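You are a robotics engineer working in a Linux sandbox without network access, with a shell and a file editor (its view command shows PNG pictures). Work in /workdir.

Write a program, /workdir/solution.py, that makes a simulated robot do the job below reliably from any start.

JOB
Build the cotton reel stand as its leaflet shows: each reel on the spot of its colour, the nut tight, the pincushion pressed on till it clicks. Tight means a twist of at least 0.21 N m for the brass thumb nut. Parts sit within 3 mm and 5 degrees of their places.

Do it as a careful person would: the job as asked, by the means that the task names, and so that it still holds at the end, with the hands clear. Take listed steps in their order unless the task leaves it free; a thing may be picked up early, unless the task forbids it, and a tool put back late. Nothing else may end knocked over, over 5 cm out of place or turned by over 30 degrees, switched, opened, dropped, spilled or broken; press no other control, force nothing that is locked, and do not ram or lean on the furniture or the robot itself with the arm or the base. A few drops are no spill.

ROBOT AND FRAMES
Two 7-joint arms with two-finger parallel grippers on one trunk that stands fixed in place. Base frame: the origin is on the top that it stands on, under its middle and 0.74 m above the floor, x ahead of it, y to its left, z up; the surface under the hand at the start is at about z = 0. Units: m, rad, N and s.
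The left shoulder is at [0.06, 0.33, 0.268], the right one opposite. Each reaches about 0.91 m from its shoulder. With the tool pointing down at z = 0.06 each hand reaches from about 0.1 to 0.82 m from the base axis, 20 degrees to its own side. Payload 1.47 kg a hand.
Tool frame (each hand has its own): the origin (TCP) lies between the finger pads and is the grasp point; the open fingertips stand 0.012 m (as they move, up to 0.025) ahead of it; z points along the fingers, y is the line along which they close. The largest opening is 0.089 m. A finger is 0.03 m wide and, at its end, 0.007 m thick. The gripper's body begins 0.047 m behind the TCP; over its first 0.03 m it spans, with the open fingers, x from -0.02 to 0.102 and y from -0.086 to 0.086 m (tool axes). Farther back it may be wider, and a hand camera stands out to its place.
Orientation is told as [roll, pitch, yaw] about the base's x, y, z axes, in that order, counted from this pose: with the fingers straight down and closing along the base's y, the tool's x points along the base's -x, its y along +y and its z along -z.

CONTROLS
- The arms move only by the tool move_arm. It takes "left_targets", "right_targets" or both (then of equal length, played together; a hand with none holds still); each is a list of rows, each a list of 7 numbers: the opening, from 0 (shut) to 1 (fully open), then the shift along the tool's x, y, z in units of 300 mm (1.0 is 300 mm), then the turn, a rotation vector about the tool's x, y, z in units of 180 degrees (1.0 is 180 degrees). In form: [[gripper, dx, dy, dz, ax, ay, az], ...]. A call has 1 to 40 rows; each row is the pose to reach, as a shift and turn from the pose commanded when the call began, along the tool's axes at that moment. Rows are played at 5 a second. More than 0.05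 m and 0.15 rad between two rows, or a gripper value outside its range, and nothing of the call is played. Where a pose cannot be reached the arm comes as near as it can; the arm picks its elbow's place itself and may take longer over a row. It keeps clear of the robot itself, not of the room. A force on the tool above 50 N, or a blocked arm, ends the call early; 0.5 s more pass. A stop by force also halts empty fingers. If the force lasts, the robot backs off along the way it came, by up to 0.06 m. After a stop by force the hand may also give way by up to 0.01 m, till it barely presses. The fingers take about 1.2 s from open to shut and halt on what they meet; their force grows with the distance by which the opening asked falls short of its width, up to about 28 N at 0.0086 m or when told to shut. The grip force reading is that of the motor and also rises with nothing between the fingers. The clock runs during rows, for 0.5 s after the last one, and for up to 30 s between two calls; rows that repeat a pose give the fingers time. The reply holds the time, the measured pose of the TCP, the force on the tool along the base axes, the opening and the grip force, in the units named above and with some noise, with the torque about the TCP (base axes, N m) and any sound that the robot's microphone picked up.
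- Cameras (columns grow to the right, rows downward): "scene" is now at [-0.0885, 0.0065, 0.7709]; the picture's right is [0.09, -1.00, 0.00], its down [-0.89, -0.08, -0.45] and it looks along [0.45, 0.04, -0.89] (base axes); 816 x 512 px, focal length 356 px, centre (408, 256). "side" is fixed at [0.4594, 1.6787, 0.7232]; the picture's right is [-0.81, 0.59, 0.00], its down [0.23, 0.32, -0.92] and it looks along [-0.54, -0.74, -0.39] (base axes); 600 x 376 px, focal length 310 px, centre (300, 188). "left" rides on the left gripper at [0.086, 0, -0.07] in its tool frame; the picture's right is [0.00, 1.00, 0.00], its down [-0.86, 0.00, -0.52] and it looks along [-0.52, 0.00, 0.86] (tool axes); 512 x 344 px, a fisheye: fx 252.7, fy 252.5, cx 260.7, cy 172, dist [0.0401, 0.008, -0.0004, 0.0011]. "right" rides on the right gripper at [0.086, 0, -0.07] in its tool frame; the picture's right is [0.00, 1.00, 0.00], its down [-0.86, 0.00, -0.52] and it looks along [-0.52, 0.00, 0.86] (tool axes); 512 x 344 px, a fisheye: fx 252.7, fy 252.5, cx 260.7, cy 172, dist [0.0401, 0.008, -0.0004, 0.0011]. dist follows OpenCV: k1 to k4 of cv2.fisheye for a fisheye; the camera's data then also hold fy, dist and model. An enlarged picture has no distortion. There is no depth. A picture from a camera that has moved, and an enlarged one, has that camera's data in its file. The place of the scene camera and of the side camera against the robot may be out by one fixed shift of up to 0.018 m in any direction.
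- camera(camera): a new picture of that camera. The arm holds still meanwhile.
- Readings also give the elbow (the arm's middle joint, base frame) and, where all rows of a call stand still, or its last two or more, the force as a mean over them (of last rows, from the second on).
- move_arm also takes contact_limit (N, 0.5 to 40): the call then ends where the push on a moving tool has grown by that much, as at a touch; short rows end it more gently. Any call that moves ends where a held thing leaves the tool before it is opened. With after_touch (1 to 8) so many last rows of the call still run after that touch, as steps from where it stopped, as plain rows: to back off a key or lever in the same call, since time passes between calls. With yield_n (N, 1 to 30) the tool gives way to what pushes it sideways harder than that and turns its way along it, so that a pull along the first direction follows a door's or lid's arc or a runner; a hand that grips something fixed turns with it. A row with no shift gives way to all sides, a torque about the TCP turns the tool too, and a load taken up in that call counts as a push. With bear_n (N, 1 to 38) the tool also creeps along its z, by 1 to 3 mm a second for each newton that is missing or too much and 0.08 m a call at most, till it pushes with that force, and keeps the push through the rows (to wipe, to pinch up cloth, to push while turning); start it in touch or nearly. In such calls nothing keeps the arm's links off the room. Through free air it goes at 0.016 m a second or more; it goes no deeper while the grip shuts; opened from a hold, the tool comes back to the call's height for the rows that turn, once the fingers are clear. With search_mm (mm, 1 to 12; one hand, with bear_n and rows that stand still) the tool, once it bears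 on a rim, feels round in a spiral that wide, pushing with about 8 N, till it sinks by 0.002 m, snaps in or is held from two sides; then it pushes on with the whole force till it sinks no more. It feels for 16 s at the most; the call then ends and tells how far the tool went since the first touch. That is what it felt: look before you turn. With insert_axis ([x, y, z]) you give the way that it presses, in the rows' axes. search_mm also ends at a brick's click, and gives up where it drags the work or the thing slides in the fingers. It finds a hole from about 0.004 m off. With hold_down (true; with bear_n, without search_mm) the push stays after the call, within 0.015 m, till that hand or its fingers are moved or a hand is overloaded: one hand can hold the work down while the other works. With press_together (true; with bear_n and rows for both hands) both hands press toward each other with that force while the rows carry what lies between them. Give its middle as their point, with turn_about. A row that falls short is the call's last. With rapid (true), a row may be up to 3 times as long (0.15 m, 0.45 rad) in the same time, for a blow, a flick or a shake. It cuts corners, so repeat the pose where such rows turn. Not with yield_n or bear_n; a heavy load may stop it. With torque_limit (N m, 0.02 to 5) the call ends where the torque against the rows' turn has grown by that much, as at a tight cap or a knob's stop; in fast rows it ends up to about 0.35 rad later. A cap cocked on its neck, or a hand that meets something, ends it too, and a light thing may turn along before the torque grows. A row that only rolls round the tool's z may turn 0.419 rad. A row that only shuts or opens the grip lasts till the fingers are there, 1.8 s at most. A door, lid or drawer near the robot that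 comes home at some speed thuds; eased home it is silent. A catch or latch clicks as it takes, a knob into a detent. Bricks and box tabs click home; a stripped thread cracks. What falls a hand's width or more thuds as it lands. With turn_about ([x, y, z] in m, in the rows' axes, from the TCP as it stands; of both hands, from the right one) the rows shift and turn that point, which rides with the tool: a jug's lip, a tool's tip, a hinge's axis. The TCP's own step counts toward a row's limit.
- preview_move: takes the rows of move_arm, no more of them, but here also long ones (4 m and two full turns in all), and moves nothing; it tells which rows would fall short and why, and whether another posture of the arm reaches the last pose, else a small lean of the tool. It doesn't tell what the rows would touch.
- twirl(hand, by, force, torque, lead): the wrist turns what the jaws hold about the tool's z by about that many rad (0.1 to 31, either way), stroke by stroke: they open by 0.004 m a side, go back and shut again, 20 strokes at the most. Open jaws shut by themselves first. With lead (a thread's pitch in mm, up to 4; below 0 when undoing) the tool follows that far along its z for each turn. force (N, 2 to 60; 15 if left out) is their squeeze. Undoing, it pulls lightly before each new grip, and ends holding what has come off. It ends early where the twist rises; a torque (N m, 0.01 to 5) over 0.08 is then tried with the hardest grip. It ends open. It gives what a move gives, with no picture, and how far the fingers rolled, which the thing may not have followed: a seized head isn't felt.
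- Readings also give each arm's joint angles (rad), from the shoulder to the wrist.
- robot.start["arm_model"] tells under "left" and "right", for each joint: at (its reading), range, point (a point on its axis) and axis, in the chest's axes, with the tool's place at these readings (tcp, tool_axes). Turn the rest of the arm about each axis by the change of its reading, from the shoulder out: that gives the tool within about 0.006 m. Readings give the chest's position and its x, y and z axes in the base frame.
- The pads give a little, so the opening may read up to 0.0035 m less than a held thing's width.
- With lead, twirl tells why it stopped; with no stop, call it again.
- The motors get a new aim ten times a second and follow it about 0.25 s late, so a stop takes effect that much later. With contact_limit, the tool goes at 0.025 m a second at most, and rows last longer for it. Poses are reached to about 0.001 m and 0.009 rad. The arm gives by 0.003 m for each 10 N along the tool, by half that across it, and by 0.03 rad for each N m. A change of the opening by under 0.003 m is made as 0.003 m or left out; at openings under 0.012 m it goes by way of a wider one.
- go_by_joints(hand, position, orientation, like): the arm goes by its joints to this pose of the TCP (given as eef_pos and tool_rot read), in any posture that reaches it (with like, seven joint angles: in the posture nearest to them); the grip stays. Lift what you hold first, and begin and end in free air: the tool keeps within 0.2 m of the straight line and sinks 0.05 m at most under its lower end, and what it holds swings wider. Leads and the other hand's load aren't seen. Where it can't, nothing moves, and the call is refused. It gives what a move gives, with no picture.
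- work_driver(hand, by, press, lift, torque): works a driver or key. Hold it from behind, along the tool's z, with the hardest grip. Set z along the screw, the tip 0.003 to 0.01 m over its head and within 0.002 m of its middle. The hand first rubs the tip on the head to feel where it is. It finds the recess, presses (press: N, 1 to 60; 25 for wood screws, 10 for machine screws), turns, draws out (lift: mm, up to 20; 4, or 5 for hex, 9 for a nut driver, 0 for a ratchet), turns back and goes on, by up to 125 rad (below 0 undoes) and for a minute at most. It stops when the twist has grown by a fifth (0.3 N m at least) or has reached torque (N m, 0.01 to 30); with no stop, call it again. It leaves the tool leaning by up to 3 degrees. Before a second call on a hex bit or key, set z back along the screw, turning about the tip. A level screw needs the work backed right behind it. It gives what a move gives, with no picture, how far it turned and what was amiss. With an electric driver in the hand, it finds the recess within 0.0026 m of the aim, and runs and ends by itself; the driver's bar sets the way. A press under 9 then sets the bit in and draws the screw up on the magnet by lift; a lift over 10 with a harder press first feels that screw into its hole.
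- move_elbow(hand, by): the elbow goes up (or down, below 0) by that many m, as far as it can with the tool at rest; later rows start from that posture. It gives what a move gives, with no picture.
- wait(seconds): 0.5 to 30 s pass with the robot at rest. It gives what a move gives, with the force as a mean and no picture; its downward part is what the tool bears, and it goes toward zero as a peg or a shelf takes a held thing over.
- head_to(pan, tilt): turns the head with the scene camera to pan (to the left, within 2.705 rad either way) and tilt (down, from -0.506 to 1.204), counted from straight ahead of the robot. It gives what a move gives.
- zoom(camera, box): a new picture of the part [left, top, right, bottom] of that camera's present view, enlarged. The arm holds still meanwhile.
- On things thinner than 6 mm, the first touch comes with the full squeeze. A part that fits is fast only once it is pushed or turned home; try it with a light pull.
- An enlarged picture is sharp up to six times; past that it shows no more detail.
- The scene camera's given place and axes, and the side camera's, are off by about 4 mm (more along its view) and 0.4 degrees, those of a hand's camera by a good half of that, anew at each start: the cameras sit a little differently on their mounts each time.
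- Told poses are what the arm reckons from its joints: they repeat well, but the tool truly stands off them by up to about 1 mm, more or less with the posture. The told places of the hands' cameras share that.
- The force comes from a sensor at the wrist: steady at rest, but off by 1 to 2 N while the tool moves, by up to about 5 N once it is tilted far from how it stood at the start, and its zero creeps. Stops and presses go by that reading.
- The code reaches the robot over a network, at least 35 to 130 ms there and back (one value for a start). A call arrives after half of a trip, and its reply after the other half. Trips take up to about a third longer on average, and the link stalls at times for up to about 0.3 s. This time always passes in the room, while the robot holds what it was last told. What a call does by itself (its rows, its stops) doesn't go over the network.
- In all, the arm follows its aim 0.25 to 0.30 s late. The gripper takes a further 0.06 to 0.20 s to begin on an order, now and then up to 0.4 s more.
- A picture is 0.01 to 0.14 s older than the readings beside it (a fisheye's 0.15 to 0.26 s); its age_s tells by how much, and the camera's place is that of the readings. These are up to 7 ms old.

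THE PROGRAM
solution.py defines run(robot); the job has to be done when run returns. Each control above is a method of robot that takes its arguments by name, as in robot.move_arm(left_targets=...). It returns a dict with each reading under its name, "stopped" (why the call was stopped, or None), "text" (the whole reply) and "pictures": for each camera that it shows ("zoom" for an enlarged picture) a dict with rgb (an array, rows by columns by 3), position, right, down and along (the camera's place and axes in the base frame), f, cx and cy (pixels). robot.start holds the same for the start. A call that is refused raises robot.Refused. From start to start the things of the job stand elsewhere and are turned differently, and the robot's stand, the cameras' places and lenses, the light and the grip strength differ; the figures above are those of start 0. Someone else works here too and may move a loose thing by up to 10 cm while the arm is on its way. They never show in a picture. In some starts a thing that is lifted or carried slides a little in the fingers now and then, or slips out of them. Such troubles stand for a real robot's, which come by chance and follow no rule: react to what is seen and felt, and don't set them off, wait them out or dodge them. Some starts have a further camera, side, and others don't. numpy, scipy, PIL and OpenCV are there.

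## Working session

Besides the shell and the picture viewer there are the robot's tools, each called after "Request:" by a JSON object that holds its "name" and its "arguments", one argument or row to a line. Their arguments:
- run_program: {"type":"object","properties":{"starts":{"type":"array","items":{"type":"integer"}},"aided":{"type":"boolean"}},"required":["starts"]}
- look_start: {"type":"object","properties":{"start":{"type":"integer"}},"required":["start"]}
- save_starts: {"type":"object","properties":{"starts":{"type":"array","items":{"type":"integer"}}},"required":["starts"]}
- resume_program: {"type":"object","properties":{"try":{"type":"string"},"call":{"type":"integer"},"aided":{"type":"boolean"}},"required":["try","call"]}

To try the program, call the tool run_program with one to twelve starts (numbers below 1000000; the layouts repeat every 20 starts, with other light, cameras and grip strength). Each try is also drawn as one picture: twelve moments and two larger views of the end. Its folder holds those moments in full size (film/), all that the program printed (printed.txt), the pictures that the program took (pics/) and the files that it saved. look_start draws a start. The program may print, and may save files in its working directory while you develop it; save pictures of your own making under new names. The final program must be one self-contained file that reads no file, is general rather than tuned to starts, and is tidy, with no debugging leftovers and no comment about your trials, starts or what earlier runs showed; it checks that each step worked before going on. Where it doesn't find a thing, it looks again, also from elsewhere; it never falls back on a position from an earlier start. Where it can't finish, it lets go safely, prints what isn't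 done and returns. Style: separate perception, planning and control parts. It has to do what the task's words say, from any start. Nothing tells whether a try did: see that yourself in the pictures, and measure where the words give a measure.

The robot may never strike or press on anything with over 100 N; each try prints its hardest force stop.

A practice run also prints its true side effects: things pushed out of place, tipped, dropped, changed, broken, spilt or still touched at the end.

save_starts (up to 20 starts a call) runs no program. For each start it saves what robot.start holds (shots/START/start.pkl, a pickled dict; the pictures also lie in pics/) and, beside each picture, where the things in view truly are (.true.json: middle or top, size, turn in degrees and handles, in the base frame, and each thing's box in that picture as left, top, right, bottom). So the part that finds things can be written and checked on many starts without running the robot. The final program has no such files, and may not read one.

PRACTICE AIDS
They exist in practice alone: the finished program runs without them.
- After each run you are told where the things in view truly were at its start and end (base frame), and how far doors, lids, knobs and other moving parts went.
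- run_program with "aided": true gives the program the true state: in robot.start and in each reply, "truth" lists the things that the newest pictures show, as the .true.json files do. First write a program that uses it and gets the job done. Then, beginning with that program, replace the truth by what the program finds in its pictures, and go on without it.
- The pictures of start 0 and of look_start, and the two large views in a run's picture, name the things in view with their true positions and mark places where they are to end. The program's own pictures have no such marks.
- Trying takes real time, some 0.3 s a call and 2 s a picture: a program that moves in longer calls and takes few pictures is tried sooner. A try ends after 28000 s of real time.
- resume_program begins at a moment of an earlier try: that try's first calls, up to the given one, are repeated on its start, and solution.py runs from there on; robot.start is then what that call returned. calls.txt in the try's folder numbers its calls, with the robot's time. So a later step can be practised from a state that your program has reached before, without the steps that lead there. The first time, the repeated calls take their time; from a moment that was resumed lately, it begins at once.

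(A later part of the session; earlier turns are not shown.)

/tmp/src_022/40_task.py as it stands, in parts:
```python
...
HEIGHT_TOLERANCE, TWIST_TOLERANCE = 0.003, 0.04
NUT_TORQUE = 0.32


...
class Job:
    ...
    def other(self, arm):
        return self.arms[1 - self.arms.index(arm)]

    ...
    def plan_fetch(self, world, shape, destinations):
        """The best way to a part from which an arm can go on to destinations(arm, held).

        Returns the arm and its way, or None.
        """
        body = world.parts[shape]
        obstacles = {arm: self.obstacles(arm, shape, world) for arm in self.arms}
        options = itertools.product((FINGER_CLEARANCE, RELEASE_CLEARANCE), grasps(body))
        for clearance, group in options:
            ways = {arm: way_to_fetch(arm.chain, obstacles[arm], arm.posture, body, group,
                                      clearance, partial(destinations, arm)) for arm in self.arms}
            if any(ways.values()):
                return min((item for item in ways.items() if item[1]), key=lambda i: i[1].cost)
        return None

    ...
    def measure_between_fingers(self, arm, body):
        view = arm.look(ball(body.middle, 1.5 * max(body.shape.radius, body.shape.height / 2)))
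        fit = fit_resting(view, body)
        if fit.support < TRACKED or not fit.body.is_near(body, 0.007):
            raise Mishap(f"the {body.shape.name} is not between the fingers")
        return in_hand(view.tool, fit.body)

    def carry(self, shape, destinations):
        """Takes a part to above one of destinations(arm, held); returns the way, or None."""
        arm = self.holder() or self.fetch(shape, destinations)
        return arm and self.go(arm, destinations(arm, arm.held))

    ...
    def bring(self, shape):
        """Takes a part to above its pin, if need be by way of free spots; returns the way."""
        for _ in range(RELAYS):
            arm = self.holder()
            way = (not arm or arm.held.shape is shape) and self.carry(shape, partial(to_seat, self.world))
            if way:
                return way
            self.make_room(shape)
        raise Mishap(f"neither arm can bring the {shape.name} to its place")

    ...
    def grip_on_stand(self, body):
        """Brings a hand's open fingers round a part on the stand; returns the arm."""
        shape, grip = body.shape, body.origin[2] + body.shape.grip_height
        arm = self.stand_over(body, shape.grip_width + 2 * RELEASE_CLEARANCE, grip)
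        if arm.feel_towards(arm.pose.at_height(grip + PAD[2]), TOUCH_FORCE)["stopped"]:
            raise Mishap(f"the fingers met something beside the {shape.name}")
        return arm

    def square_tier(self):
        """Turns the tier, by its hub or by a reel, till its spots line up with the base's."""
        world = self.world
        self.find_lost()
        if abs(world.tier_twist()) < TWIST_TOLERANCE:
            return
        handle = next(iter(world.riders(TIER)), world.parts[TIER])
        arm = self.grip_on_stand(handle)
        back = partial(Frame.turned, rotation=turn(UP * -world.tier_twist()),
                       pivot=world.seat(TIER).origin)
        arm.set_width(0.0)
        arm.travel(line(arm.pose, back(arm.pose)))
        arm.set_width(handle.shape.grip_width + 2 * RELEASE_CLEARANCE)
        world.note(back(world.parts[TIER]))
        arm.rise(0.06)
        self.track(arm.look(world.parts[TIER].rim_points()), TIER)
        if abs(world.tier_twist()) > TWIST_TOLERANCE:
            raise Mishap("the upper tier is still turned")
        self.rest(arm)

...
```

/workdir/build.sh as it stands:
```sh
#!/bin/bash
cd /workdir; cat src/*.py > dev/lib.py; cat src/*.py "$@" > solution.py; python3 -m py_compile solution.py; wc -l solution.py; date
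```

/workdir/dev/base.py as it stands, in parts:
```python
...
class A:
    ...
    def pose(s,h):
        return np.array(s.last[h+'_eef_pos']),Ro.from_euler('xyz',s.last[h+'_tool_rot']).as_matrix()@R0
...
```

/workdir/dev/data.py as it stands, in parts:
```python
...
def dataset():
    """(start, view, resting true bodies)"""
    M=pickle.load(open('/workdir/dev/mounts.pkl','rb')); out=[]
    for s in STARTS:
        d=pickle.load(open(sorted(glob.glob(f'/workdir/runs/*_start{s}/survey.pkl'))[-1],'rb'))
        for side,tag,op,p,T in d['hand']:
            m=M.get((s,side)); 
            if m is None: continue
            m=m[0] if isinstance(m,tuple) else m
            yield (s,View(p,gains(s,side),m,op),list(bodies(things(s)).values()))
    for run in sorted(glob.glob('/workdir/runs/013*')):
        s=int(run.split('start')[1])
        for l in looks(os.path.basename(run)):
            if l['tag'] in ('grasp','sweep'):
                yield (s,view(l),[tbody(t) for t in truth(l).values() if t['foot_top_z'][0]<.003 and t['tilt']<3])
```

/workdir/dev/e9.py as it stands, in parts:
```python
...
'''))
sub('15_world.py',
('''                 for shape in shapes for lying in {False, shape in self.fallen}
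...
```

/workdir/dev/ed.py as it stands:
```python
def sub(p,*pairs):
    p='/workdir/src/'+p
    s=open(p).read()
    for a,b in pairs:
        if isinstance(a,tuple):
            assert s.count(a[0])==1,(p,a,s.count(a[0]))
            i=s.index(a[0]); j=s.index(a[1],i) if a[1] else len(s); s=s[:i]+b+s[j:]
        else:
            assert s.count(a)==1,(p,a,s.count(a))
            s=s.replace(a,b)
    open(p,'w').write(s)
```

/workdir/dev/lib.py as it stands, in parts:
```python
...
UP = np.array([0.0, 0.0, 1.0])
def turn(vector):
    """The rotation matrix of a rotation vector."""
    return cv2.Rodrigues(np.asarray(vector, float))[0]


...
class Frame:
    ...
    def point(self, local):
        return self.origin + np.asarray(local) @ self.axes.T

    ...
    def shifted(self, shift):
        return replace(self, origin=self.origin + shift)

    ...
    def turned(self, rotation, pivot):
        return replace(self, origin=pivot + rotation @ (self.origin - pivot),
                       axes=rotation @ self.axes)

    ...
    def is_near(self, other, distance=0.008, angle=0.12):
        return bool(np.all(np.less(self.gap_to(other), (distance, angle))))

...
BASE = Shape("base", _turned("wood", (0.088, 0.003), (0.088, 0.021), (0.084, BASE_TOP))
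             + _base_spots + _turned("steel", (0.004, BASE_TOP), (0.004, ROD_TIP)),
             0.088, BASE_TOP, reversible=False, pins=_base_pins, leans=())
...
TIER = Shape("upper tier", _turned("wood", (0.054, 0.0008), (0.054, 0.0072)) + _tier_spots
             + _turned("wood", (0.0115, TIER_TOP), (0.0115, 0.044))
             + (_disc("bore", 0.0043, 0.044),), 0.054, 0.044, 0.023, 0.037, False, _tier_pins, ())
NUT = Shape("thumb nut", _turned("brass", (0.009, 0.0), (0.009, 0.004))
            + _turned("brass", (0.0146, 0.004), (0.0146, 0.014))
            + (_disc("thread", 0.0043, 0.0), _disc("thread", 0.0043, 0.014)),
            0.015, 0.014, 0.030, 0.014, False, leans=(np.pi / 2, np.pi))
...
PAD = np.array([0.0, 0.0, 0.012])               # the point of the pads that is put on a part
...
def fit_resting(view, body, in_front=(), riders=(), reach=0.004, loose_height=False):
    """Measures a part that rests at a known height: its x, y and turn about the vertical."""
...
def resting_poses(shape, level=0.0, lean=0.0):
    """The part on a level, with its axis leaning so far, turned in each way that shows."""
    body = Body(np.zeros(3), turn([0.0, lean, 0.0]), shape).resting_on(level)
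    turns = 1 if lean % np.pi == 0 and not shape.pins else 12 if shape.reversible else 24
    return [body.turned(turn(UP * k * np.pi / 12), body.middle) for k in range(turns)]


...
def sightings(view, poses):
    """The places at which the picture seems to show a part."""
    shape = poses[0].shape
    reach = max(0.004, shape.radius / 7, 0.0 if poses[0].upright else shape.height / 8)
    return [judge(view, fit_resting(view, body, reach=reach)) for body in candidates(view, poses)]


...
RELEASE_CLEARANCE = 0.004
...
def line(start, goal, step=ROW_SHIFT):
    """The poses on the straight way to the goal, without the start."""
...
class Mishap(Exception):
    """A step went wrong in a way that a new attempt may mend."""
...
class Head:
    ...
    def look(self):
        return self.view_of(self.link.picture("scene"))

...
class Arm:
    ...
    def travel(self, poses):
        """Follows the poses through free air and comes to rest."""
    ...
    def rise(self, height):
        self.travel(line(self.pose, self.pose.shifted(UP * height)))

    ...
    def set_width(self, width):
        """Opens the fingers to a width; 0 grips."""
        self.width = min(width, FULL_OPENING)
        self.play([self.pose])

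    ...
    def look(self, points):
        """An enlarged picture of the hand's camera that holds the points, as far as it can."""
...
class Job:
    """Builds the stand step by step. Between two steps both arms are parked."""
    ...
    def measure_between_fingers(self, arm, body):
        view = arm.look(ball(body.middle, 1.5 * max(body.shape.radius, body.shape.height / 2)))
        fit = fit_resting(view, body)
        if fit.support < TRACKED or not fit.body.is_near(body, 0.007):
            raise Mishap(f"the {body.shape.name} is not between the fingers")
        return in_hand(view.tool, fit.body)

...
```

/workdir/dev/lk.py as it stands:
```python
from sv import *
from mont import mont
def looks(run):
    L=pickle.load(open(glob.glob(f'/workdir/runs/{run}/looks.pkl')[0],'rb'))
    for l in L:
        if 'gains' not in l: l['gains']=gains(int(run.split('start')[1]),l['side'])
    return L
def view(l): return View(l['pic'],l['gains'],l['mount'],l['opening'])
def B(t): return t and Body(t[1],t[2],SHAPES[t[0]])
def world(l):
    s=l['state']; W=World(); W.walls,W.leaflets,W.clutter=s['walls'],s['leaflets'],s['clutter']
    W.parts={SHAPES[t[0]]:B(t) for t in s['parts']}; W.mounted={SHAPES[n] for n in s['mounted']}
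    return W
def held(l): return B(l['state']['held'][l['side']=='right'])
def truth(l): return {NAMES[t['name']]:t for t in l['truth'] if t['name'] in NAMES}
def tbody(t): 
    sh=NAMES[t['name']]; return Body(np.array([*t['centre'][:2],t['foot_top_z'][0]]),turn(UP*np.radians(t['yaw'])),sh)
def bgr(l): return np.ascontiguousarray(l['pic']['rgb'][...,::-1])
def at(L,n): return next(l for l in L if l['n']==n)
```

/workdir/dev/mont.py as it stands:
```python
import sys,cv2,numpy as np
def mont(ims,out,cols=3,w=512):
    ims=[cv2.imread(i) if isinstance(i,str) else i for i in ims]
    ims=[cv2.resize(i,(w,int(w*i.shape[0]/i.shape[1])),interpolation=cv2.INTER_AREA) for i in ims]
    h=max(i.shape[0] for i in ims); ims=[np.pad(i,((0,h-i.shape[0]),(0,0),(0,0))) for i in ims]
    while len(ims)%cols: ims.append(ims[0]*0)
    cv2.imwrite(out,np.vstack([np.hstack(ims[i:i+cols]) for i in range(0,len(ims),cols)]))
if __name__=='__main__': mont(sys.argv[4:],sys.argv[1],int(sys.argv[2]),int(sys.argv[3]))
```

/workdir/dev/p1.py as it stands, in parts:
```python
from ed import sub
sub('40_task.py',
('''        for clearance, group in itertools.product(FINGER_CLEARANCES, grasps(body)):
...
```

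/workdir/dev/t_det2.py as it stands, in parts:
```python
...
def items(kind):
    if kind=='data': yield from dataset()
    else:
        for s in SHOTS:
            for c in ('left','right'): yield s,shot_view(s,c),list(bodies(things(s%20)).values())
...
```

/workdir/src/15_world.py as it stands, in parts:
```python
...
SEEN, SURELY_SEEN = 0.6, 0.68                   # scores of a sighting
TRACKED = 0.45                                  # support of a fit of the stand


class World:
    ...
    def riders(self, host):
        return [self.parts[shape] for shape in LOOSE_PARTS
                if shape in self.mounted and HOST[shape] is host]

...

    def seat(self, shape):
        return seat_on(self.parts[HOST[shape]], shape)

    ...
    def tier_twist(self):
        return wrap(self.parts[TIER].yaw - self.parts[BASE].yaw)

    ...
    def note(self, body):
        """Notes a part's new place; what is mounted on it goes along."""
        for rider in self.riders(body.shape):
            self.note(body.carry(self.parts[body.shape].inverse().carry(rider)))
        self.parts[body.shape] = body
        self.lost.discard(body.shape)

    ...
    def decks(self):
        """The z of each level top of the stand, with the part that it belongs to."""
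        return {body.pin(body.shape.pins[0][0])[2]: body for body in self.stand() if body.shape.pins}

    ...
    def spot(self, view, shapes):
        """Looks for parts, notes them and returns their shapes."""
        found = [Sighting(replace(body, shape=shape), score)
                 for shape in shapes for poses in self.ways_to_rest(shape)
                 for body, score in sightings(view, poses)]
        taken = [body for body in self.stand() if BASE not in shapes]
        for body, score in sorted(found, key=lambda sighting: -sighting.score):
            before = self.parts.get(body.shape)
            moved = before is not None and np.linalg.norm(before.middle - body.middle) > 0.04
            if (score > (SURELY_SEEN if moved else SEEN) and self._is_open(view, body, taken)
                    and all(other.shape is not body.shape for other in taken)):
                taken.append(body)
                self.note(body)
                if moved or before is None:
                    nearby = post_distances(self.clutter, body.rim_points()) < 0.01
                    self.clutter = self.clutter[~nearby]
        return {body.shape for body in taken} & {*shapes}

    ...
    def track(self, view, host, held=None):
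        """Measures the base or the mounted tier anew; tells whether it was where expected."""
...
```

```bash
cd /workdir/dev && cat > /tmp/e.py <<'E'
import sys; sys.path.insert(0,'/workdir/dev')
from ed import sub
sub('40_task.py',
('''        fit = fit_resting(view, body)
        if fit.support < TRACKED or not fit.body.is_near(body, 0.007):
''','''        fit = fit_resting(view, body, self.world.nearer_than(body, view.camera.position))
        if fit.support < GLIMPSED or not fit.body.is_near(body, 0.007):
'''),
(('        if abs(world.tier_twist()) < TWIST_TOLERANCE:','        arm.rise(0.06)\n        self.track(arm.look(world.parts[TIER]'),
'''        if abs(world.tier_twist()) < TWIST_TOLERANCE:
            return
        handle = next(iter(world.riders(TIER)), world.parts[TIER])
        arm = self.grip_on_stand(handle)
        twist, pivot = world.tier_twist(), world.seat(TIER).origin
        play = np.sign(twist) * REEL_PLAY * (handle.shape is not TIER)
        arm.set_width(0.0)
        arm.travel(line(arm.pose, arm.pose.turned(turn(UP * -(twist + play)), pivot)))
        arm.set_width(handle.shape.grip_width + 2 * RELEASE_CLEARANCE)
        world.note(world.parts[TIER].turned(turn(UP * -twist), pivot))
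'''),
('''NUT_TORQUE = 0.32
''','''REEL_PLAY = 0.04                                # a reel turns this far before the tier follows
NUT_TORQUE = 0.32
'''),
('''            way = (not arm or arm.held.shape is shape) and self.carry(shape, partial(to_seat, self.world))
''','''            hands_fit = arm is None or arm.held.shape is shape
            way = hands_fit and self.carry(shape, partial(to_seat, self.world))
'''))
sub('15_world.py',
('''TRACKED = 0.45                                  # support of a fit of the stand
''','''GLIMPSED, TRACKED = 0.3, 0.45                   # supports of a fit
'''),
('''    def seat(self, shape):
''','''    def nearer_than(self, body, eye):
        """The parts that may hide some of this one."""
        distance = np.linalg.norm(body.middle - eye)
        return [other for other in self.parts.values()
                if other.shape is not body.shape and other not in self.decks().values()
                and np.linalg.norm(other.middle - eye) < distance]

    def seat(self, shape):
'''))
E
python3 /tmp/e.py; sleep 200; cat /tmp/a.txt /tmp/b.txt
```

```text
022_start25 141 survey red reel true (15, 90) [(0.83, 0, 90, 1)] 13
022_start25 180 survey red reel true (15, 90) [(0.83, 0, 90, 1)] 13
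022_start25 245 survey orange reel true (23, 180) [(0.93, 0, 0, 1), (0.46, 0, 90, 8)] 19
022_start25 304 survey yellow reel true (15, 90) [(0.77, 0, 90, 2)] 8
022_start25 413 survey green reel true (49, 0) [(0.78, 26, 0, 1), (0.5, 26, 90, 8)] 4
022_start25 419 sweep green reel true (49, 0) [(0.79, 26, 0, 2), (0.56, 26, 90, 94), (0.53, 26, 90, 99), (0.52, 26, 90, 24)] 1
022_start25 428 sweep green reel true (49, 0) [(0.68, 26, 0, 2), (0.49, 26, 90, 66), (0.49, 26, 90, 24)] 1
022_start25 434 sweep green reel true (49, 0) [(0.68, 26, 0, 2), (0.54, 26, 90, 108)] 1
022_start25 439 sweep green reel true (49, 0) [(0.73, 26, 0, 1), (0.57, 26, 90, 92)] 1
022_start25 470 survey blue reel true (15, 90) [(0.88, 0, 90, 1)] 4
022_start25 533 survey purple reel true (23, 0) [(0.88, 0, 0, 1), (0.48, 0, 90, 9)] 5
022_start25 612 survey upper tier true (31, 10) [(0.75, 0, 0, 11)] 7
022_start25 636 survey upper tier true (31, 10) [(0.75, 0, 0, 11)] 8
022_start25 665 survey upper tier true (31, 10) [(0.76, 0, 0, 11)] 10
022_start29 102 survey column true (12, 90) [(0.91, 0, 90, 1), (0.9, 0, 90, 1), (0.52, 0, 0, 153), (0.52, 0, 0, 173)] 47
022_start29 189 survey red reel true (15, 90) [(0.87, 0, 90, 2)] 10
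022_start29 251 survey orange reel true (23, 0) [(0.83, 0, 0, 1), (0.83, 0, 0, 1), (0.49, 0, 90, 12)] 10
022_start29 286 survey orange reel true (15, 90) [(0.88, 0, 90, 2), (0.88, 0, 90, 2)] 10
022_start29 378 survey yellow reel true (49, 0) [(0.68, 26, 0, 1), (0.49, 26, 90, 10)] 6
022_start29 383 sweep yellow reel true (49, 0) [(0.71, 26, 0, 2), (0.51, 26, 90, 26), (0.5, 26, 90, 23)] 2
022_start29 386 sweep yellow reel true (49, 0) [(0.69, 26, 0, 2), (0.53, 26, 90, 25), (0.51, 26, 0, 29)] 1
022_start29 392 sweep yellow reel true (49, 0) [(0.7, 26, 0, 1), (0.69, 26, 0, 1), (0.57, 26, 90, 13), (0.52, 0, 90, 65)] 2
022_start29 428 survey green reel true (23, 0) [(0.83, 0, 0, 2)] 4
022_start29 487 survey blue reel true (23, 0) [(0.81, 0, 0, 2)] 4
022_start29 568 survey purple reel true (15, 90) [(0.86, 0, 90, 1), (0.56, 26, 90, 69), (0.52, 26, 90, 72)] 5
022_start29 642 survey upper tier true (22, 0) [(0.98, 0, 0, 1)] 13
022_start29 705 survey small white reel true (16, 0) [(0.92, 0, 0, 2), (0.64, 0, 90, 14), (0.61, 114, 90, 248), (0.46, 0, 90, 313)] 57
022_start29 913 survey thumb nut true (126, 44) [] 4
022_start29 919 sweep thumb nut true (126, 44) [(0.66, 26, 90, 130), (0.48, 26, 180, 134)] 2
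022_start29 922 sweep thumb nut true (126, 44) [(0.66, 26, 90, 130), (0.46, 26, 180, 126)] 2
022_start29 931 sweep thumb nut true (126, 44) [(0.56, 114, 90, 5), (0.52, 114, 0, 12), (0.48, 114, 180, 18)] 3
022_start29 934 sweep thumb nut true (126, 44) [(0.64, 114, 90, 3), (0.48, 114, 0, 10), (0.47, 114, 180, 11)] 3
021_start7 138 survey red reel true (23, 0) [(0.87, 0, 0, 1)] 12
021_start7 207 survey orange reel true (15, 90) [(0.83, 0, 90, 2)] 14
021_start7 239 survey orange reel true (15, 90) [(0.83, 0, 90, 2)] 16
021_start7 291 survey yellow reel true (15, 90) [(0.89, 0, 90, 2)] 8
021_start7 404 survey blue reel true (23, 0) [(0.85, 0, 0, 1), (0.49, 26, 90, 85)] 5
021_start7 471 survey purple reel true (23, 0) [(0.83, 0, 0, 2), (0.47, 0, 90, 11)] 5
021_start7 586 survey small white reel true (12, 90) [(0.82, 0, 90, 2)] 66
021_start7 624 survey small black reel true (12, 90) [(0.91, 0, 90, 2), (0.64, 114, 90, 397), (0.5, 0, 90, 265), (0.46, 0, 0, 9)] 45
021_start7 681 survey small pink reel true (12, 90) [(0.52, 114, 90, 437)] 20
021_start7 687 sweep small pink reel true (12, 90) [(0.76, 0, 90, 2), (0.76, 0, 90, 2)] 3
021_start7 693 sweep small pink reel true (12, 90) [(0.81, 0, 90, 2), (0.47, 0, 0, 10)] 4
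021_start7 708 survey small pink reel true (12, 90) [(0.51, 114, 90, 436)] 22
021_start7 714 sweep small pink reel true (12, 90) [(0.79, 0, 90, 1)] 1
021_start7 729 survey small pink reel true (12, 90) [(0.51, 114, 90, 436)] 23
021_start7 735 sweep small pink reel true (12, 90) [(0.76, 0, 90, 1)] 2
021_start7 738 sweep small pink reel true (12, 90) [(0.72, 0, 90, 1)] 2
021_start7 775 survey thumb nut true (33, 180) [(0.66, 0, 90, 244), (0.61, 0, 180, 245), (0.59, 0, 0, 244), (0.51, 0, 90, 207)] 6
021_start7 781 sweep thumb nut true (33, 180) [(0.68, 0, 90, 245), (0.64, 0, 180, 253), (0.64, 0, 90, 204), (0.6, 0, 0, 246)] 4
021_start7 790 sweep thumb nut true (33, 180) [(0.68, 0, 90, 214), (0.65, 0, 0, 242), (0.64, 0, 180, 240), (0.63, 0, 90, 241)] 3
021_start7 811 sweep thumb nut true (33, 180) [(0.71, 0, 90, 246), (0.68, 0, 90, 212), (0.65, 0, 180, 218), (0.62, 0, 0, 218)] 3
022_start32 99 survey column true (13, 90) [(0.96, 0, 90, 2), (0.66, 26, 90, 375), (0.54, 0, 0, 267), (0.52, 0, 0, 497)] 49
022_start32 175 survey red reel true (15, 90) [(0.87, 0, 90, 3)] 11
022_start32 270 survey orange reel true (23, 0) [(0.84, 0, 0, 3), (0.84, 0, 0, 3), (0.49, 0, 90, 11)] 13
022_start32 337 survey yellow reel true (15, 90) [(0.83, 0, 90, 2)] 5
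022_start32 421 survey green reel true (23, 0) [(0.84, 0, 0, 2), (0.54, 26, 90, 366), (0.53, 26, 90, 364), (0.51, 0, 90, 9)] 4
022_start32 484 survey blue reel true (23, 0) [(0.8, 0, 0, 2), (0.53, 26, 90, 153), (0.45, 26, 0, 156)] 4
022_start32 561 survey purple reel true (15, 90) [(0.88, 0, 90, 3)] 5
022_start32 668 survey small white reel true (12, 90) [(0.89, 0, 90, 2)] 66
022_start32 731 survey small black reel true (12, 90) [(0.89, 0, 90, 2), (0.65, 114, 90, 305), (0.53, 0, 0, 12), (0.48, 0, 0, 593)] 37
022_start32 797 survey small pink reel true (12, 90) [(0.91, 0, 90, 2)] 40
022_start32 880 survey thumb nut true (7, 180) [(0.94, 0, 180, 1), (0.85, 0, 90, 12), (0.84, 0, 0, 2)] 4
021_start13 129 survey red reel true (23, 0) [(0.89, 0, 0, 1)] 12
021_start13 195 survey orange reel true (15, 90) [(0.72, 0, 90, 0)] 20
021_start13 201 sweep orange reel true (15, 90) [(0.87, 0, 90, 0)] 3
021_start13 266 survey yellow reel true (15, 90) [(0.84, 0, 90, 0)] 7
021_start13 327 survey green reel true (23, 0) [(0.82, 0, 0, 1), (0.47, 0, 90, 8), (0.46, 26, 90, 132)] 4
021_start13 345 survey green reel true (23, 0) [(0.81, 0, 0, 1), (0.47, 0, 90, 8), (0.46, 26, 90, 132)] 5
021_start13 363 survey green reel true (23, 0) [(0.82, 0, 0, 1), (0.47, 26, 90, 132), (0.46, 0, 90, 8)] 4
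021_start13 402 survey blue reel true (15, 90) [(0.76, 0, 90, 1), (0.49, 0, 90, 9), (0.45, 26, 90, 160)] 4
021_start13 408 sweep blue reel true (15, 90) [(0.76, 0, 90, 1), (0.75, 0, 90, 1)] 2
021_start13 411 sweep blue reel true (15, 90) [(0.76, 0, 90, 0)] 2
021_start13 417 sweep blue reel true (15, 90) [(0.48, 26, 90, 164)] 1
021_start13 425 sweep blue reel true (15, 90) [(0.9, 0, 90, 0)] 2
021_start13 461 survey purple reel true (23, 0) [(0.87, 0, 0, 1)] 4
021_start13 557 survey small white reel true (16, 180) [(0.91, 0, 0, 2), (0.63, 0, 90, 17)] 82
021_start13 623 survey small black reel true (16, 0) [(0.94, 0, 0, 0), (0.56, 0, 90, 187), (0.54, 0, 0, 279), (0.5, 0, 90, 727)] 50
021_start13 691 survey small pink reel true (16, 180) [(0.77, 0, 0, 0), (0.49, 0, 90, 6)] 21
021_start13 709 survey small pink reel true (16, 180) [(0.77, 0, 0, 0), (0.48, 0, 90, 8), (0.48, 0, 90, 6)] 25
021_start13 727 survey small pink reel true (16, 180) [(0.77, 0, 0, 0), (0.49, 0, 90, 6)] 23
021_start13 782 survey thumb nut true (7, 0) [(0.86, 0, 180, 2), (0.83, 0, 0, 1), (0.69, 0, 90, 8)] 4
021_start13 886 survey pincushion true (19, 0) [(0.93, 0, 0, 2), (0.47, 26, 106, 304)] 11
021_start2 135 survey red reel true (23, 0) [(0.85, 0, 0, 2), (0.47, 0, 90, 8)] 11
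021_start2 209 survey orange reel true (15, 90) [(0.88, 0, 90, 1)] 15
021_start2 282 survey yellow reel true (23, 180) [(0.82, 0, 0, 2)] 5
021_start2 300 survey yellow reel true (23, 180) [(0.82, 0, 0, 2)] 5
021_start2 318 survey yellow reel true (23, 180) [(0.82, 0, 0, 2)] 4
021_start2 368 survey green reel true (15, 90) [(0.89, 0, 90, 2), (0.89, 0, 90, 3)] 3
021_start2 374 sweep green reel true (15, 90) [(0.89, 0, 90, 2)] 2
021_start2 377 sweep green reel true (15, 90) [(0.82, 0, 90, 3), (0.82, 0, 90, 3), (0.61, 26, 90, 236), (0.61, 26, 90, 236)] 2
021_start2 461 survey blue reel true (23, 0) [(0.82, 0, 0, 3), (0.45, 26, 90, 189)] 4
021_start2 503 survey blue reel true (15, 90) [(0.81, 0, 90, 1), (0.47, 26, 90, 185)] 4
021_start2 597 survey purple reel true (15, 90) [(0.85, 0, 90, 3)] 3
021_start2 615 survey purple reel true (15, 90) [(0.87, 0, 90, 3)] 3
021_start2 633 survey purple reel true (15, 90) [(0.84, 0, 90, 3)] 4
021_start2 662 survey upper tier true (22, 0) [(0.98, 0, 0, 3)] 14
021_start2 700 survey upper tier true (22, 0) [(0.98, 0, 0, 2)] 14
021_start2 770 survey small white reel true (16, 0) [(0.92, 0, 0, 3), (0.64, 0, 90, 15)] 39
021_start2 847 survey small black reel true (12, 90) [(0.71, 0, 90, 8), (0.52, 0, 0, 11), (0.47, 0, 0, 522)] 29
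021_start2 853 sweep small black reel true (12, 90) [(0.61, 0, 90, 392)] 4
021_start2 856 sweep small black reel true (12, 90) [(0.64, 0, 0, 333), (0.54, 0, 90, 404)] 3
021_start2 865 sweep small black reel true (12, 90) [(0.82, 0, 90, 1), (0.66, 0, 0, 14), (0.64, 0, 0, 240)] 4
021_start2 880 survey small black reel true (12, 90) [(0.72, 0, 90, 8), (0.53, 0, 0, 12)] 27
021_start2 936 survey small pink reel true (12, 90) [(0.84, 0, 90, 2), (0.55, 114, 90, 307)] 14
021_start2 1003 survey thumb nut true (7, 0) [(0.94, 0, 0, 3), (0.86, 0, 180, 6), (0.76, 0, 90, 7), (0.72, 0, 90, 729)] 3
021_start2 1087 survey pincushion true (19, 0) [(0.95, 0, 0, 2), (0.54, 0, 106, 5)] 36
```

```bash
cd /workdir && ./build.sh >/dev/null; cd dev && cat > t_n.py <<'E'
from lk import *
import sys
for f in sorted(glob.glob('/workdir/runs/0[12]*/looks.pkl')):
    run=f.split('/')[3]
    if run<'016': continue
    try: L=looks(run)
    except Exception as e: continue
    for l in L:
        if l['tag'] not in('grasp','measure_between_fingers') or not l['truth']: continue
        v=view(l); T=truth(l)
        if NUT not in T or np.linalg.norm((v.tool.origin-T[NUT]['centre'])[:2])>0.02: continue
        if l['tag']=='grasp':
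            r=[max([s for b,s in sightings(v,resting_poses(NUT,0,lean)) if np.linalg.norm(b.middle-T[NUT]['centre'])<.02],default=0) for lean in (0,np.pi/2,np.pi)]
        else:
            r=[fit_resting(v,resting_poses(NUT,0,lean)[0].shifted(np.array([*T[NUT]['centre'][:2],0]))).support for lean in (0,np.pi)]
        print(run,l['n'],l['tag'][:5],T[NUT]['tilt'],np.round(r,2),flush=True)
E
timeout 550 python3 t_n.py
```

```text
016_start1 463 grasp 0 [0.85 0.75 0.82]
016_start1 466 measu 0 [0.59 0.25]
016_start1 468 measu 0 [0.61 0.31]
016_start14 419 grasp 0 [0.91 0.8  0.81]
016_start14 422 measu 0 [0.86 0.61]
016_start14 424 measu 0 [0.88 0.64]
016_start19 420 grasp 0 [0.93 0.78 0.79]
016_start19 423 measu 0 [0.71 0.24]
016_start19 425 measu 0 [0.75 0.24]
016_start19 448 grasp 0 [0.8  0.8  0.81]
016_start19 451 measu 0 [0.87 0.61]
016_start19 453 measu 0 [0.93 0.67]
016_start6 445 grasp 0 [0.93 0.77 0.82]
016_start6 448 measu 0 [0.91 0.54]
016_start6 450 measu 0 [0.97 0.64]
020_start10 342 grasp 0 [0.91 0.76 0.79]
020_start10 345 measu 0 [0.87 0.53]
020_start10 347 measu 0 [0.88 0.62]
020_start11 395 grasp 0 [0.9  0.6  0.95]
020_start11 398 measu 0 [0.88 0.73]
020_start11 400 measu 0 [0.87 0.75]
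020_start3 374 grasp 0 [0.91 0.63 0.84]
020_start3 377 measu 0 [0.81 0.6 ]
020_start3 379 measu 0 [0.81 0.63]
020_start8 369 grasp 0 [0.89 0.82 0.76]
020_start8 372 measu 0 [0.87 0.58]
020_start8 374 measu 0 [0.91 0.69]
021_start13 743 grasp 0 [0.92 0.74 0.82]
021_start13 746 measu 0 [0.79 0.49]
021_start13 748 measu 0 [0.81 0.53]
021_start13 795 grasp 0 [0.85 0.63 0.86]
021_start13 798 measu 0 [0.82 0.66]
021_start13 800 measu 0 [0.8  0.65]
021_start2 979 grasp 0 [0.94 0.7  0.82]
021_start2 982 measu 0 [0.68 0.26]
021_start2 984 measu 0 [0.75 0.3 ]
021_start2 1016 grasp 0 [0.92 0.72 0.81]
021_start2 1019 measu 0 [0.71 0.22]
021_start2 1021 measu 0 [0.74 0.27]
021_start7 750 grasp 0 [0.91 0.73 0.8 ]
021_start7 753 measu 0 [0.91 0.55]
021_start7 755 measu 0 [0.94 0.63]
022_start29 874 grasp 0 [0.92 0.7  0.81]
022_start29 877 measu 0 [0.91 0.49]
022_start29 879 measu 0 [0.93 0.57]
022_start32 856 grasp 0 [0.86 0.68 0.76]
022_start32 859 measu 0 [0.91 0.54]
022_start32 861 measu 0 [0.95 0.58]
022_start32 890 grasp 180 [0.67 0.64 0.81]
022_start32 893 measu 180 [0.34 0.42]
022_start32 900 grasp 180 [0.83 0.76 0.93]
022_start32 903 measu 180 [0.43 0.67]
022_start32 910 grasp 180 [0.81 0.75 0.93]
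022_start32 913 measu 180 [0.48 0.72]
022_start32 915 measu 180 [0.54 0.75]
```

```bash
cd /workdir/dev && cat > /tmp/e.py <<'E'
import sys; sys.path.insert(0,'/workdir/dev')
from ed import sub
sub('15_world.py',
('''        for body, score in sorted(found, key=lambda sighting: -sighting.score):
''','''        for body, score in sorted(found, key=lambda s: -s.score - UPRIGHT_BONUS * s.body.upright):
'''),
('''GLIMPSED, TRACKED =''','''UPRIGHT_BONUS = 0.07                            # a nut looks much alike either way up
GLIMPSED, TRACKED ='''))
sub('40_task.py',
('''        body = world.parts[shape]
        target = min(itertools.chain''','''        body = world.parts[shape]
        if abs(body.axes[2, 2] - expected.axes[2, 2]) > 0.5:
            raise Mishap(f"the {shape.name} rests another way up than it seemed")
        target = min(itertools.chain'''))
E
python3 /tmp/e.py; cd ..; ./build.sh dev/log.py
```

```text
2367 solution.py
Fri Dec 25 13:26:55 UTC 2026
```

Request:
{"name": "run_program", "arguments": {
  "starts": [40,41,42,43,44]
}}

```text
start 40: the program ran to its end; ended at 117 s after 75 calls; force stops 0; side effects: none; picture: runs/024_start40/film.png
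truly, at the start (base frame, m): reel stand base middle [0.328, 0.01, 0.09], turned -90.0 degrees; red cotton reel middle [0.538, 0.308, 0.023], turned 118.0 degrees; orange cotton reel middle [0.239, 0.161, 0.023], turned 82.0 degrees; yellow cotton reel middle [0.178, 0.149, 0.023], turned -92.0 degrees; green cotton reel middle [0.433, 0.262, 0.023], turned -12.0 degrees; blue cotton reel middle [0.399, 0.34, 0.023], turned 106.0 degrees; purple cotton reel middle [0.205, 0.218, 0.023], turned 113.0 degrees; small white cotton reel middle [0.252, -0.148, 0.016], turned 126.0 degrees; small black cotton reel middle [0.317, 0.144, 0.016], turned -45.0 degrees; small pink cotton reel middle [0.308, -0.111, 0.016], turned 3.0 degrees; turned column middle [0.513, 0.236, 0.04], turned 107.0 degrees; upper tier middle [0.135, -0.057, 0.022], turned -126.0 degrees; brass thumb nut middle [0.287, -0.266, 0.007], turned 40.0 degrees; pincushion middle [0.372, -0.303, 0.019], turned 131.0 degrees; reel stand leaflet middle [0.531, -0.035, 0.133], turned -90.0 degrees; red peg middle [0.408, 0.53, 0.065], turned 90.0 degrees
truly, at the end (base frame, m): reel stand base middle [0.328, 0.01, 0.09], turned -90.0 degrees; red cotton reel middle [0.538, 0.308, 0.023], turned 118.0 degrees; orange cotton reel middle [0.239, 0.161, 0.023], turned 82.0 degrees; yellow cotton reel middle [0.178, 0.149, 0.023], turned -92.0 degrees; green cotton reel middle [0.433, 0.262, 0.023], turned -12.0 degrees; blue cotton reel middle [0.399, 0.34, 0.023], turned 106.0 degrees; purple cotton reel middle [0.205, 0.218, 0.023], turned 113.0 degrees; small white cotton reel middle [0.252, -0.148, 0.016], turned 126.0 degrees; small black cotton reel middle [0.317, 0.144, 0.016], turned -45.0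 degrees; small pink cotton reel middle [0.308, -0.111, 0.016], turned 3.0 degrees; turned column middle [0.513, 0.236, 0.04], turned 107.0 degrees; upper tier middle [0.135, -0.057, 0.022], turned -126.0 degrees; brass thumb nut middle [0.287, -0.266, 0.007], turned 40.0 degrees; pincushion middle [0.372, -0.303, 0.019], turned 131.0 degrees; reel stand leaflet middle [0.531, -0.035, 0.133], turned -90.0 degrees; red peg middle [0.408, 0.53, 0.065], turned 90.0 degrees
_than
    if other.shape is not body.shape and other not in self.decks().values()
                                         ^^^^^^^^^^^^^^^^^^^^^^^^^^^^^^^^^^
  File "<string>", line 13, in __eq__
ValueError: The truth value of an array with more than one element is ambiguous. Use a.any() or a.all()

start 41: the program ran to its end; ended at 94 s after 60 calls; force stops 0; side effects: none; picture: runs/024_start41/film.png
truly, at the start (base frame, m): reel stand base middle [0.357, -0.184, 0.09], turned -171.0 degrees; red cotton reel middle [0.364, 0.052, 0.023], turned -79.0 degrees; orange cotton reel middle [0.389, 0.157, 0.023], turned 91.0 degrees; yellow cotton reel middle [0.208, 0.103, 0.023], turned -25.0 degrees; green cotton reel middle [0.271, 0.115, 0.023], turned 62.0 degrees; blue cotton reel middle [0.367, 0.24, 0.023], turned -107.0 degrees; purple cotton reel middle [0.193, -0.155, 0.023], turned -129.0 degrees; small white cotton reel middle [0.182, -0.342, 0.016], turned -147.0 degrees; small black cotton reel middle [0.249, -0.316, 0.016], turned 103.0 degrees; small pink cotton reel middle [0.194, -0.226, 0.016], turned -156.0 degrees; turned column middle [0.446, -0.003, 0.04], turned 149.0 degrees; upper tier middle [0.25, -0.464, 0.022], turned 139.0 degrees;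 brass thumb nut middle [0.238, -0.031, 0.007], turned -116.0 degrees; pincushion middle [0.437, -0.403, 0.019], turned -136.0 degrees; reel stand leaflet middle [0.6, -0.119, 0.133], turned -92.0 degrees
truly, at the end (base frame, m): reel stand base middle [0.357, -0.184, 0.09], turned -171.0 degrees; red cotton reel middle [0.364, 0.052, 0.023], turned -79.0 degrees; orange cotton reel middle [0.389, 0.157, 0.023], turned 91.0 degrees; yellow cotton reel middle [0.208, 0.103, 0.023], turned -25.0 degrees; green cotton reel middle [0.271, 0.115, 0.023], turned 62.0 degrees; blue cotton reel middle [0.367, 0.24, 0.023], turned -107.0 degrees; purple cotton reel middle [0.193, -0.155, 0.023], turned -129.0 degrees; small white cotton reel middle [0.182, -0.342, 0.016], turned -147.0 degrees; small black cotton reel middle [0.249, -0.316, 0.016], turned 103.0 degrees; small pink cotton reel middle [0.194, -0.226, 0.016], turned -156.0 degrees; turned column middle [0.446, -0.003, 0.04], turned 149.0 degrees; upper tier middle [0.25, -0.464, 0.022], turned 139.0 degrees; brass thumb nut middle [0.238, -0.031, 0.007], turned -116.0 degrees; pincushion middle [0.437, -0.403, 0.019], turned -136.0 degrees; reel stand leaflet middle [0.6, -0.119, 0.133], turned -92.0 degrees; black knob middle [0.263, 0.325, 0.014], turned 90.0 degrees
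_than
    if other.shape is not body.shape and other not in self.decks().values()
                                         ^^^^^^^^^^^^^^^^^^^^^^^^^^^^^^^^^^
  File "<string>", line 13, in __eq__
ValueError: The truth value of an array with more than one element is ambiguous. Use a.any() or a.all()

start 42: the program ran to its end; ended at 127 s after 82 calls; force stops 0; side effects: none; picture: runs/024_start42/film.png
truly, at the start (base frame, m): reel stand base middle [0.353, 0.038, 0.09], turned -91.0 degrees; red cotton reel middle [0.316, 0.269, 0.023], turned 69.0 degrees; orange cotton reel middle [0.543, 0.222, 0.023], turned -153.0 degrees; yellow cotton reel middle [0.153, 0.226, 0.023], turned -102.0 degrees; green cotton reel middle [0.116, 0.099, 0.023], turned 66.0 degrees; blue cotton reel middle [0.151, -0.066, 0.023], turned -100.0 degrees; purple cotton reel middle [0.231, 0.355, 0.023], turned -30.0 degrees; small white cotton reel middle [0.422, -0.283, 0.016], turned -51.0 degrees; small black cotton reel middle [0.225, 0.006, 0.016], turned 49.0 degrees; small pink cotton reel middle [0.089, -0.188, 0.016], turned 158.0 degrees; turned column middle [0.391, 0.24, 0.04], turned -165.0 degrees; upper tier middle [0.277, -0.148, 0.022], turned -53.0 degrees; brass thumb nut middle [0.468, -0.364, 0.007], turned -134.0 degrees; pincushion middle [0.42, -0.193, 0.019], turned -111.0 degrees; reel stand leaflet middle [0.58, -0.032, 0.133], turned -91.0 degrees
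truly, at the end (base frame, m): reel stand base middle [0.353, 0.038, 0.09], turned -91.0 degrees; red cotton reel middle [0.316, 0.269, 0.023], turned 69.0 degrees; orange cotton reel middle [0.543, 0.222, 0.023], turned -153.0 degrees; yellow cotton reel middle [0.153, 0.226, 0.023], turned -102.0 degrees; green cotton reel middle [0.116, 0.099, 0.023], turned 66.0 degrees; blue cotton reel middle [0.151, -0.066, 0.023], turned -100.0 degrees; purple cotton reel middle [0.231, 0.355, 0.023], turned -30.0 degrees; small white cotton reel middle [0.422, -0.283, 0.016], turned -51.0 degrees; small black cotton reel middle [0.225, 0.006, 0.016], turned 49.0 degrees; small pink cotton reel middle [0.089, -0.188, 0.016], turned 158.0 degrees; turned column middle [0.391, 0.24, 0.04], turned -165.0 degrees; upper tier middle [0.277, -0.148, 0.022], turned -53.0 degrees; brass thumb nut middle [0.468, -0.364, 0.007], turned -134.0 degrees; pincushion middle [0.42, -0.193, 0.019], turned -111.0 degrees; red peg middle [0.408, 0.53, 0.065], turned 90.0 degrees; red peg middle [0.351, 0.53, 0.065], turned 90.0 degrees
_than
    if other.shape is not body.shape and other not in self.decks().values()
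                                         ^^^^^^^^^^^^^^^^^^^^^^^^^^^^^^^^^^
  File "<string>", line 13, in __eq__
ValueError: The truth value of an array with more than one element is ambiguous. Use a.any() or a.all()

start 43: the program ran to its end; ended at 125 s after 84 calls; force stops 0; side effects: none; picture: runs/024_start43/film.png
truly, at the start (base frame, m): reel stand base middle [0.375, 0.004, 0.09], turned -89.0 degrees; red cotton reel middle [0.349, 0.241, 0.023], turned -77.0 degrees; orange cotton reel middle [0.345, 0.13, 0.023], turned 90.0 degrees; yellow cotton reel middle [0.132, 0.16, 0.023], turned -129.0 degrees; green cotton reel middle [0.469, 0.305, 0.023], turned -38.0 degrees; blue cotton reel middle [0.511, 0.226, 0.023], turned 155.0 degrees; purple cotton reel middle [0.244, 0.244, 0.023], turned 26.0 degrees; small white cotton reel middle [0.27, -0.332, 0.016], turned 33.0 degrees; small black cotton reel middle [0.498, 0.043, 0.016], turned 72.0 degrees; small pink cotton reel middle [0.199, -0.04, 0.016], turned -37.0 degrees; turned column middle [0.122, 0.233, 0.04], turned -131.0 degrees; upper tier middle [0.3, -0.173, 0.022], turned -101.0 degrees; brass thumb nut middle [0.24, -0.433, 0.007], turned -163.0 degrees; pincushion middle [0.438, -0.383, 0.019], turned -54.0 degrees; reel stand leaflet middle [0.63, -0.069, 0.133], turned -90.0 degrees; red peg middle [0.458, 0.48, 0.065], turned 90.0 degrees
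truly, at the end (base frame, m): reel stand base middle [0.375, 0.004, 0.09], turned -89.0 degrees; red cotton reel middle [0.349, 0.241, 0.023], turned -77.0 degrees; orange cotton reel middle [0.345, 0.13, 0.023], turned 90.0 degrees; yellow cotton reel middle [0.132, 0.16, 0.023], turned -129.0 degrees; green cotton reel middle [0.469, 0.305, 0.023], turned -38.0 degrees; blue cotton reel middle [0.511, 0.226, 0.023], turned 155.0 degrees; purple cotton reel middle [0.244, 0.244, 0.023], turned 26.0 degrees; small white cotton reel middle [0.27, -0.332, 0.016], turned 33.0 degrees; small black cotton reel middle [0.498, 0.043, 0.016], turned 72.0 degrees; small pink cotton reel middle [0.199, -0.04, 0.016], turned -37.0 degrees; turned column middle [0.122, 0.233, 0.04], turned -131.0 degrees; upper tier middle [0.3, -0.173, 0.022], turned -101.0 degrees; brass thumb nut middle [0.24, -0.433, 0.007], turned -163.0 degrees; pincushion middle [0.438, -0.383, 0.019], turned -54.0 degrees; black knob middle [0.263, 0.425, 0.014], turned 90.0 degrees; bearing disc middle [0.263, 0.5, 0.005], turned 90.0 degrees
_than
    if other.shape is not body.shape and other not in self.decks().values()
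                                         ^^^^^^^^^^^^^^^^^^^^^^^^^^^^^^^^^^
  File "<string>", line 13, in __eq__
ValueError: The truth value of an array with more than one element is ambiguous. Use a.any() or a.all()

start 44: the program ran to its end; ended at 137 s after 83 calls; force stops 0; side effects: none; picture: runs/024_start44/film.png
truly, at the start (base frame, m): reel stand base middle [0.418, -0.125, 0.09], turned 1.0 degrees; red cotton reel middle [0.389, 0.181, 0.023], turned -31.0 degrees; orange cotton reel middle [0.186, 0.035, 0.023], turned 110.0 degrees; yellow cotton reel middle [0.479, 0.04, 0.023], turned 45.0 degrees; green cotton reel middle [0.131, 0.197, 0.023], turned -54.0 degrees; blue cotton reel middle [0.328, 0.015, 0.023], turned -23.0 degrees; purple cotton reel middle [0.262, -0.084, 0.023], turned 34.0 degrees; small white cotton reel middle [0.203, -0.451, 0.016], turned -127.0 degrees; small black cotton reel middle [0.291, -0.301, 0.016], turned -56.0 degrees; small pink cotton reel middle [0.356, -0.308, 0.016], turned -124.0 degrees; turned column middle [0.212, 0.168, 0.04], turned -25.0 degrees; upper tier middle [0.145, -0.087, 0.022], turned -124.0 degrees; brass thumb nut middle [0.228, -0.541, 0.007], turned 167.0 degrees; pincushion middle [0.466, -0.285, 0.019], turned 17.0 degrees; reel stand leaflet middle [0.633, -0.038, 0.133], turned -89.0 degrees
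truly, at the end (base frame, m): reel stand base middle [0.418, -0.125, 0.09], turned 1.0 degrees; red cotton reel middle [0.389, 0.181, 0.023], turned -31.0 degrees; orange cotton reel middle [0.186, 0.035, 0.023], turned 110.0 degrees; yellow cotton reel middle [0.479, 0.04, 0.023], turned 45.0 degrees; green cotton reel middle [0.131, 0.197, 0.023], turned -54.0 degrees; blue cotton reel middle [0.328, 0.015, 0.023], turned -23.0 degrees; purple cotton reel middle [0.262, -0.084, 0.023], turned 34.0 degrees; small white cotton reel middle [0.203, -0.451, 0.016], turned -127.0 degrees; small black cotton reel middle [0.291, -0.301, 0.016], turned -56.0 degrees; small pink cotton reel middle [0.356, -0.308, 0.016], turned -124.0 degrees; turned column middle [0.212, 0.168, 0.04], turned -25.0 degrees; upper tier middle [0.145, -0.087, 0.022], turned -124.0 degrees; pincushion middle [0.466, -0.285, 0.019], turned 17.0 degrees; black knob middle [0.263, 0.325, 0.014], turned 90.0 degrees; bearing disc middle [0.263, 0.4, 0.005], turned 90.0 degrees; spindle middle [0.343, 0.41, 0.055], turned 90.0 degrees
_than
    if other.shape is not body.shape and other not in self.decks().values()
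                                         ^^^^^^^^^^^^^^^^^^^^^^^^^^^^^^^^^^
  File "<string>", line 13, in __eq__
ValueError: The truth value of an array with more than one element is ambiguous. Use a.any() or a.all()
```

```bash
cd /workdir/dev && cat > /tmp/e.py <<'E'
import sys; sys.path.insert(0,'/workdir/dev')
from ed import sub
sub('15_world.py',
(('''        """The parts that may hide some of this one."""''','''    def seat(self, shape):'''),
'''        """The parts that may hide some of this one; the flat ones with pins hardly do."""
        distance = np.linalg.norm(body.middle - eye)
        return [other for shape, other in self.parts.items()
                if shape is not body.shape and not shape.pins
                and np.linalg.norm(other.middle - eye) < distance]

'''))
E
python3 /tmp/e.py; cd ..; ./build.sh dev/log.py; cd dev; cat > t_smoke.py <<'E'
from lk import *
for run in ('022_start25','022_start32'):
    for l in looks(run):
        if l['tag']!='measure_between_fingers': continue
        v=view(l); W=world(l); p=v.tool.point(PAD)
        b=min((b for s,b in W.parts.items() if s is not BASE and s not in W.mounted),key=lambda b:np.linalg.norm(b.middle-p))
        job=SimpleNamespace(world=W); arm=SimpleNamespace(look=lambda pts:v)
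        try: Job.measure_between_fingers(job,arm,b)
        except Mishap as m: print(run,l['n'],m)
E
python3 t_smoke.py
```

```text
2367 solution.py
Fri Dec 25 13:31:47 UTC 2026
022_start32 601 the upper tier is not between the fingers
022_start32 893 the thumb nut is not between the fingers
```

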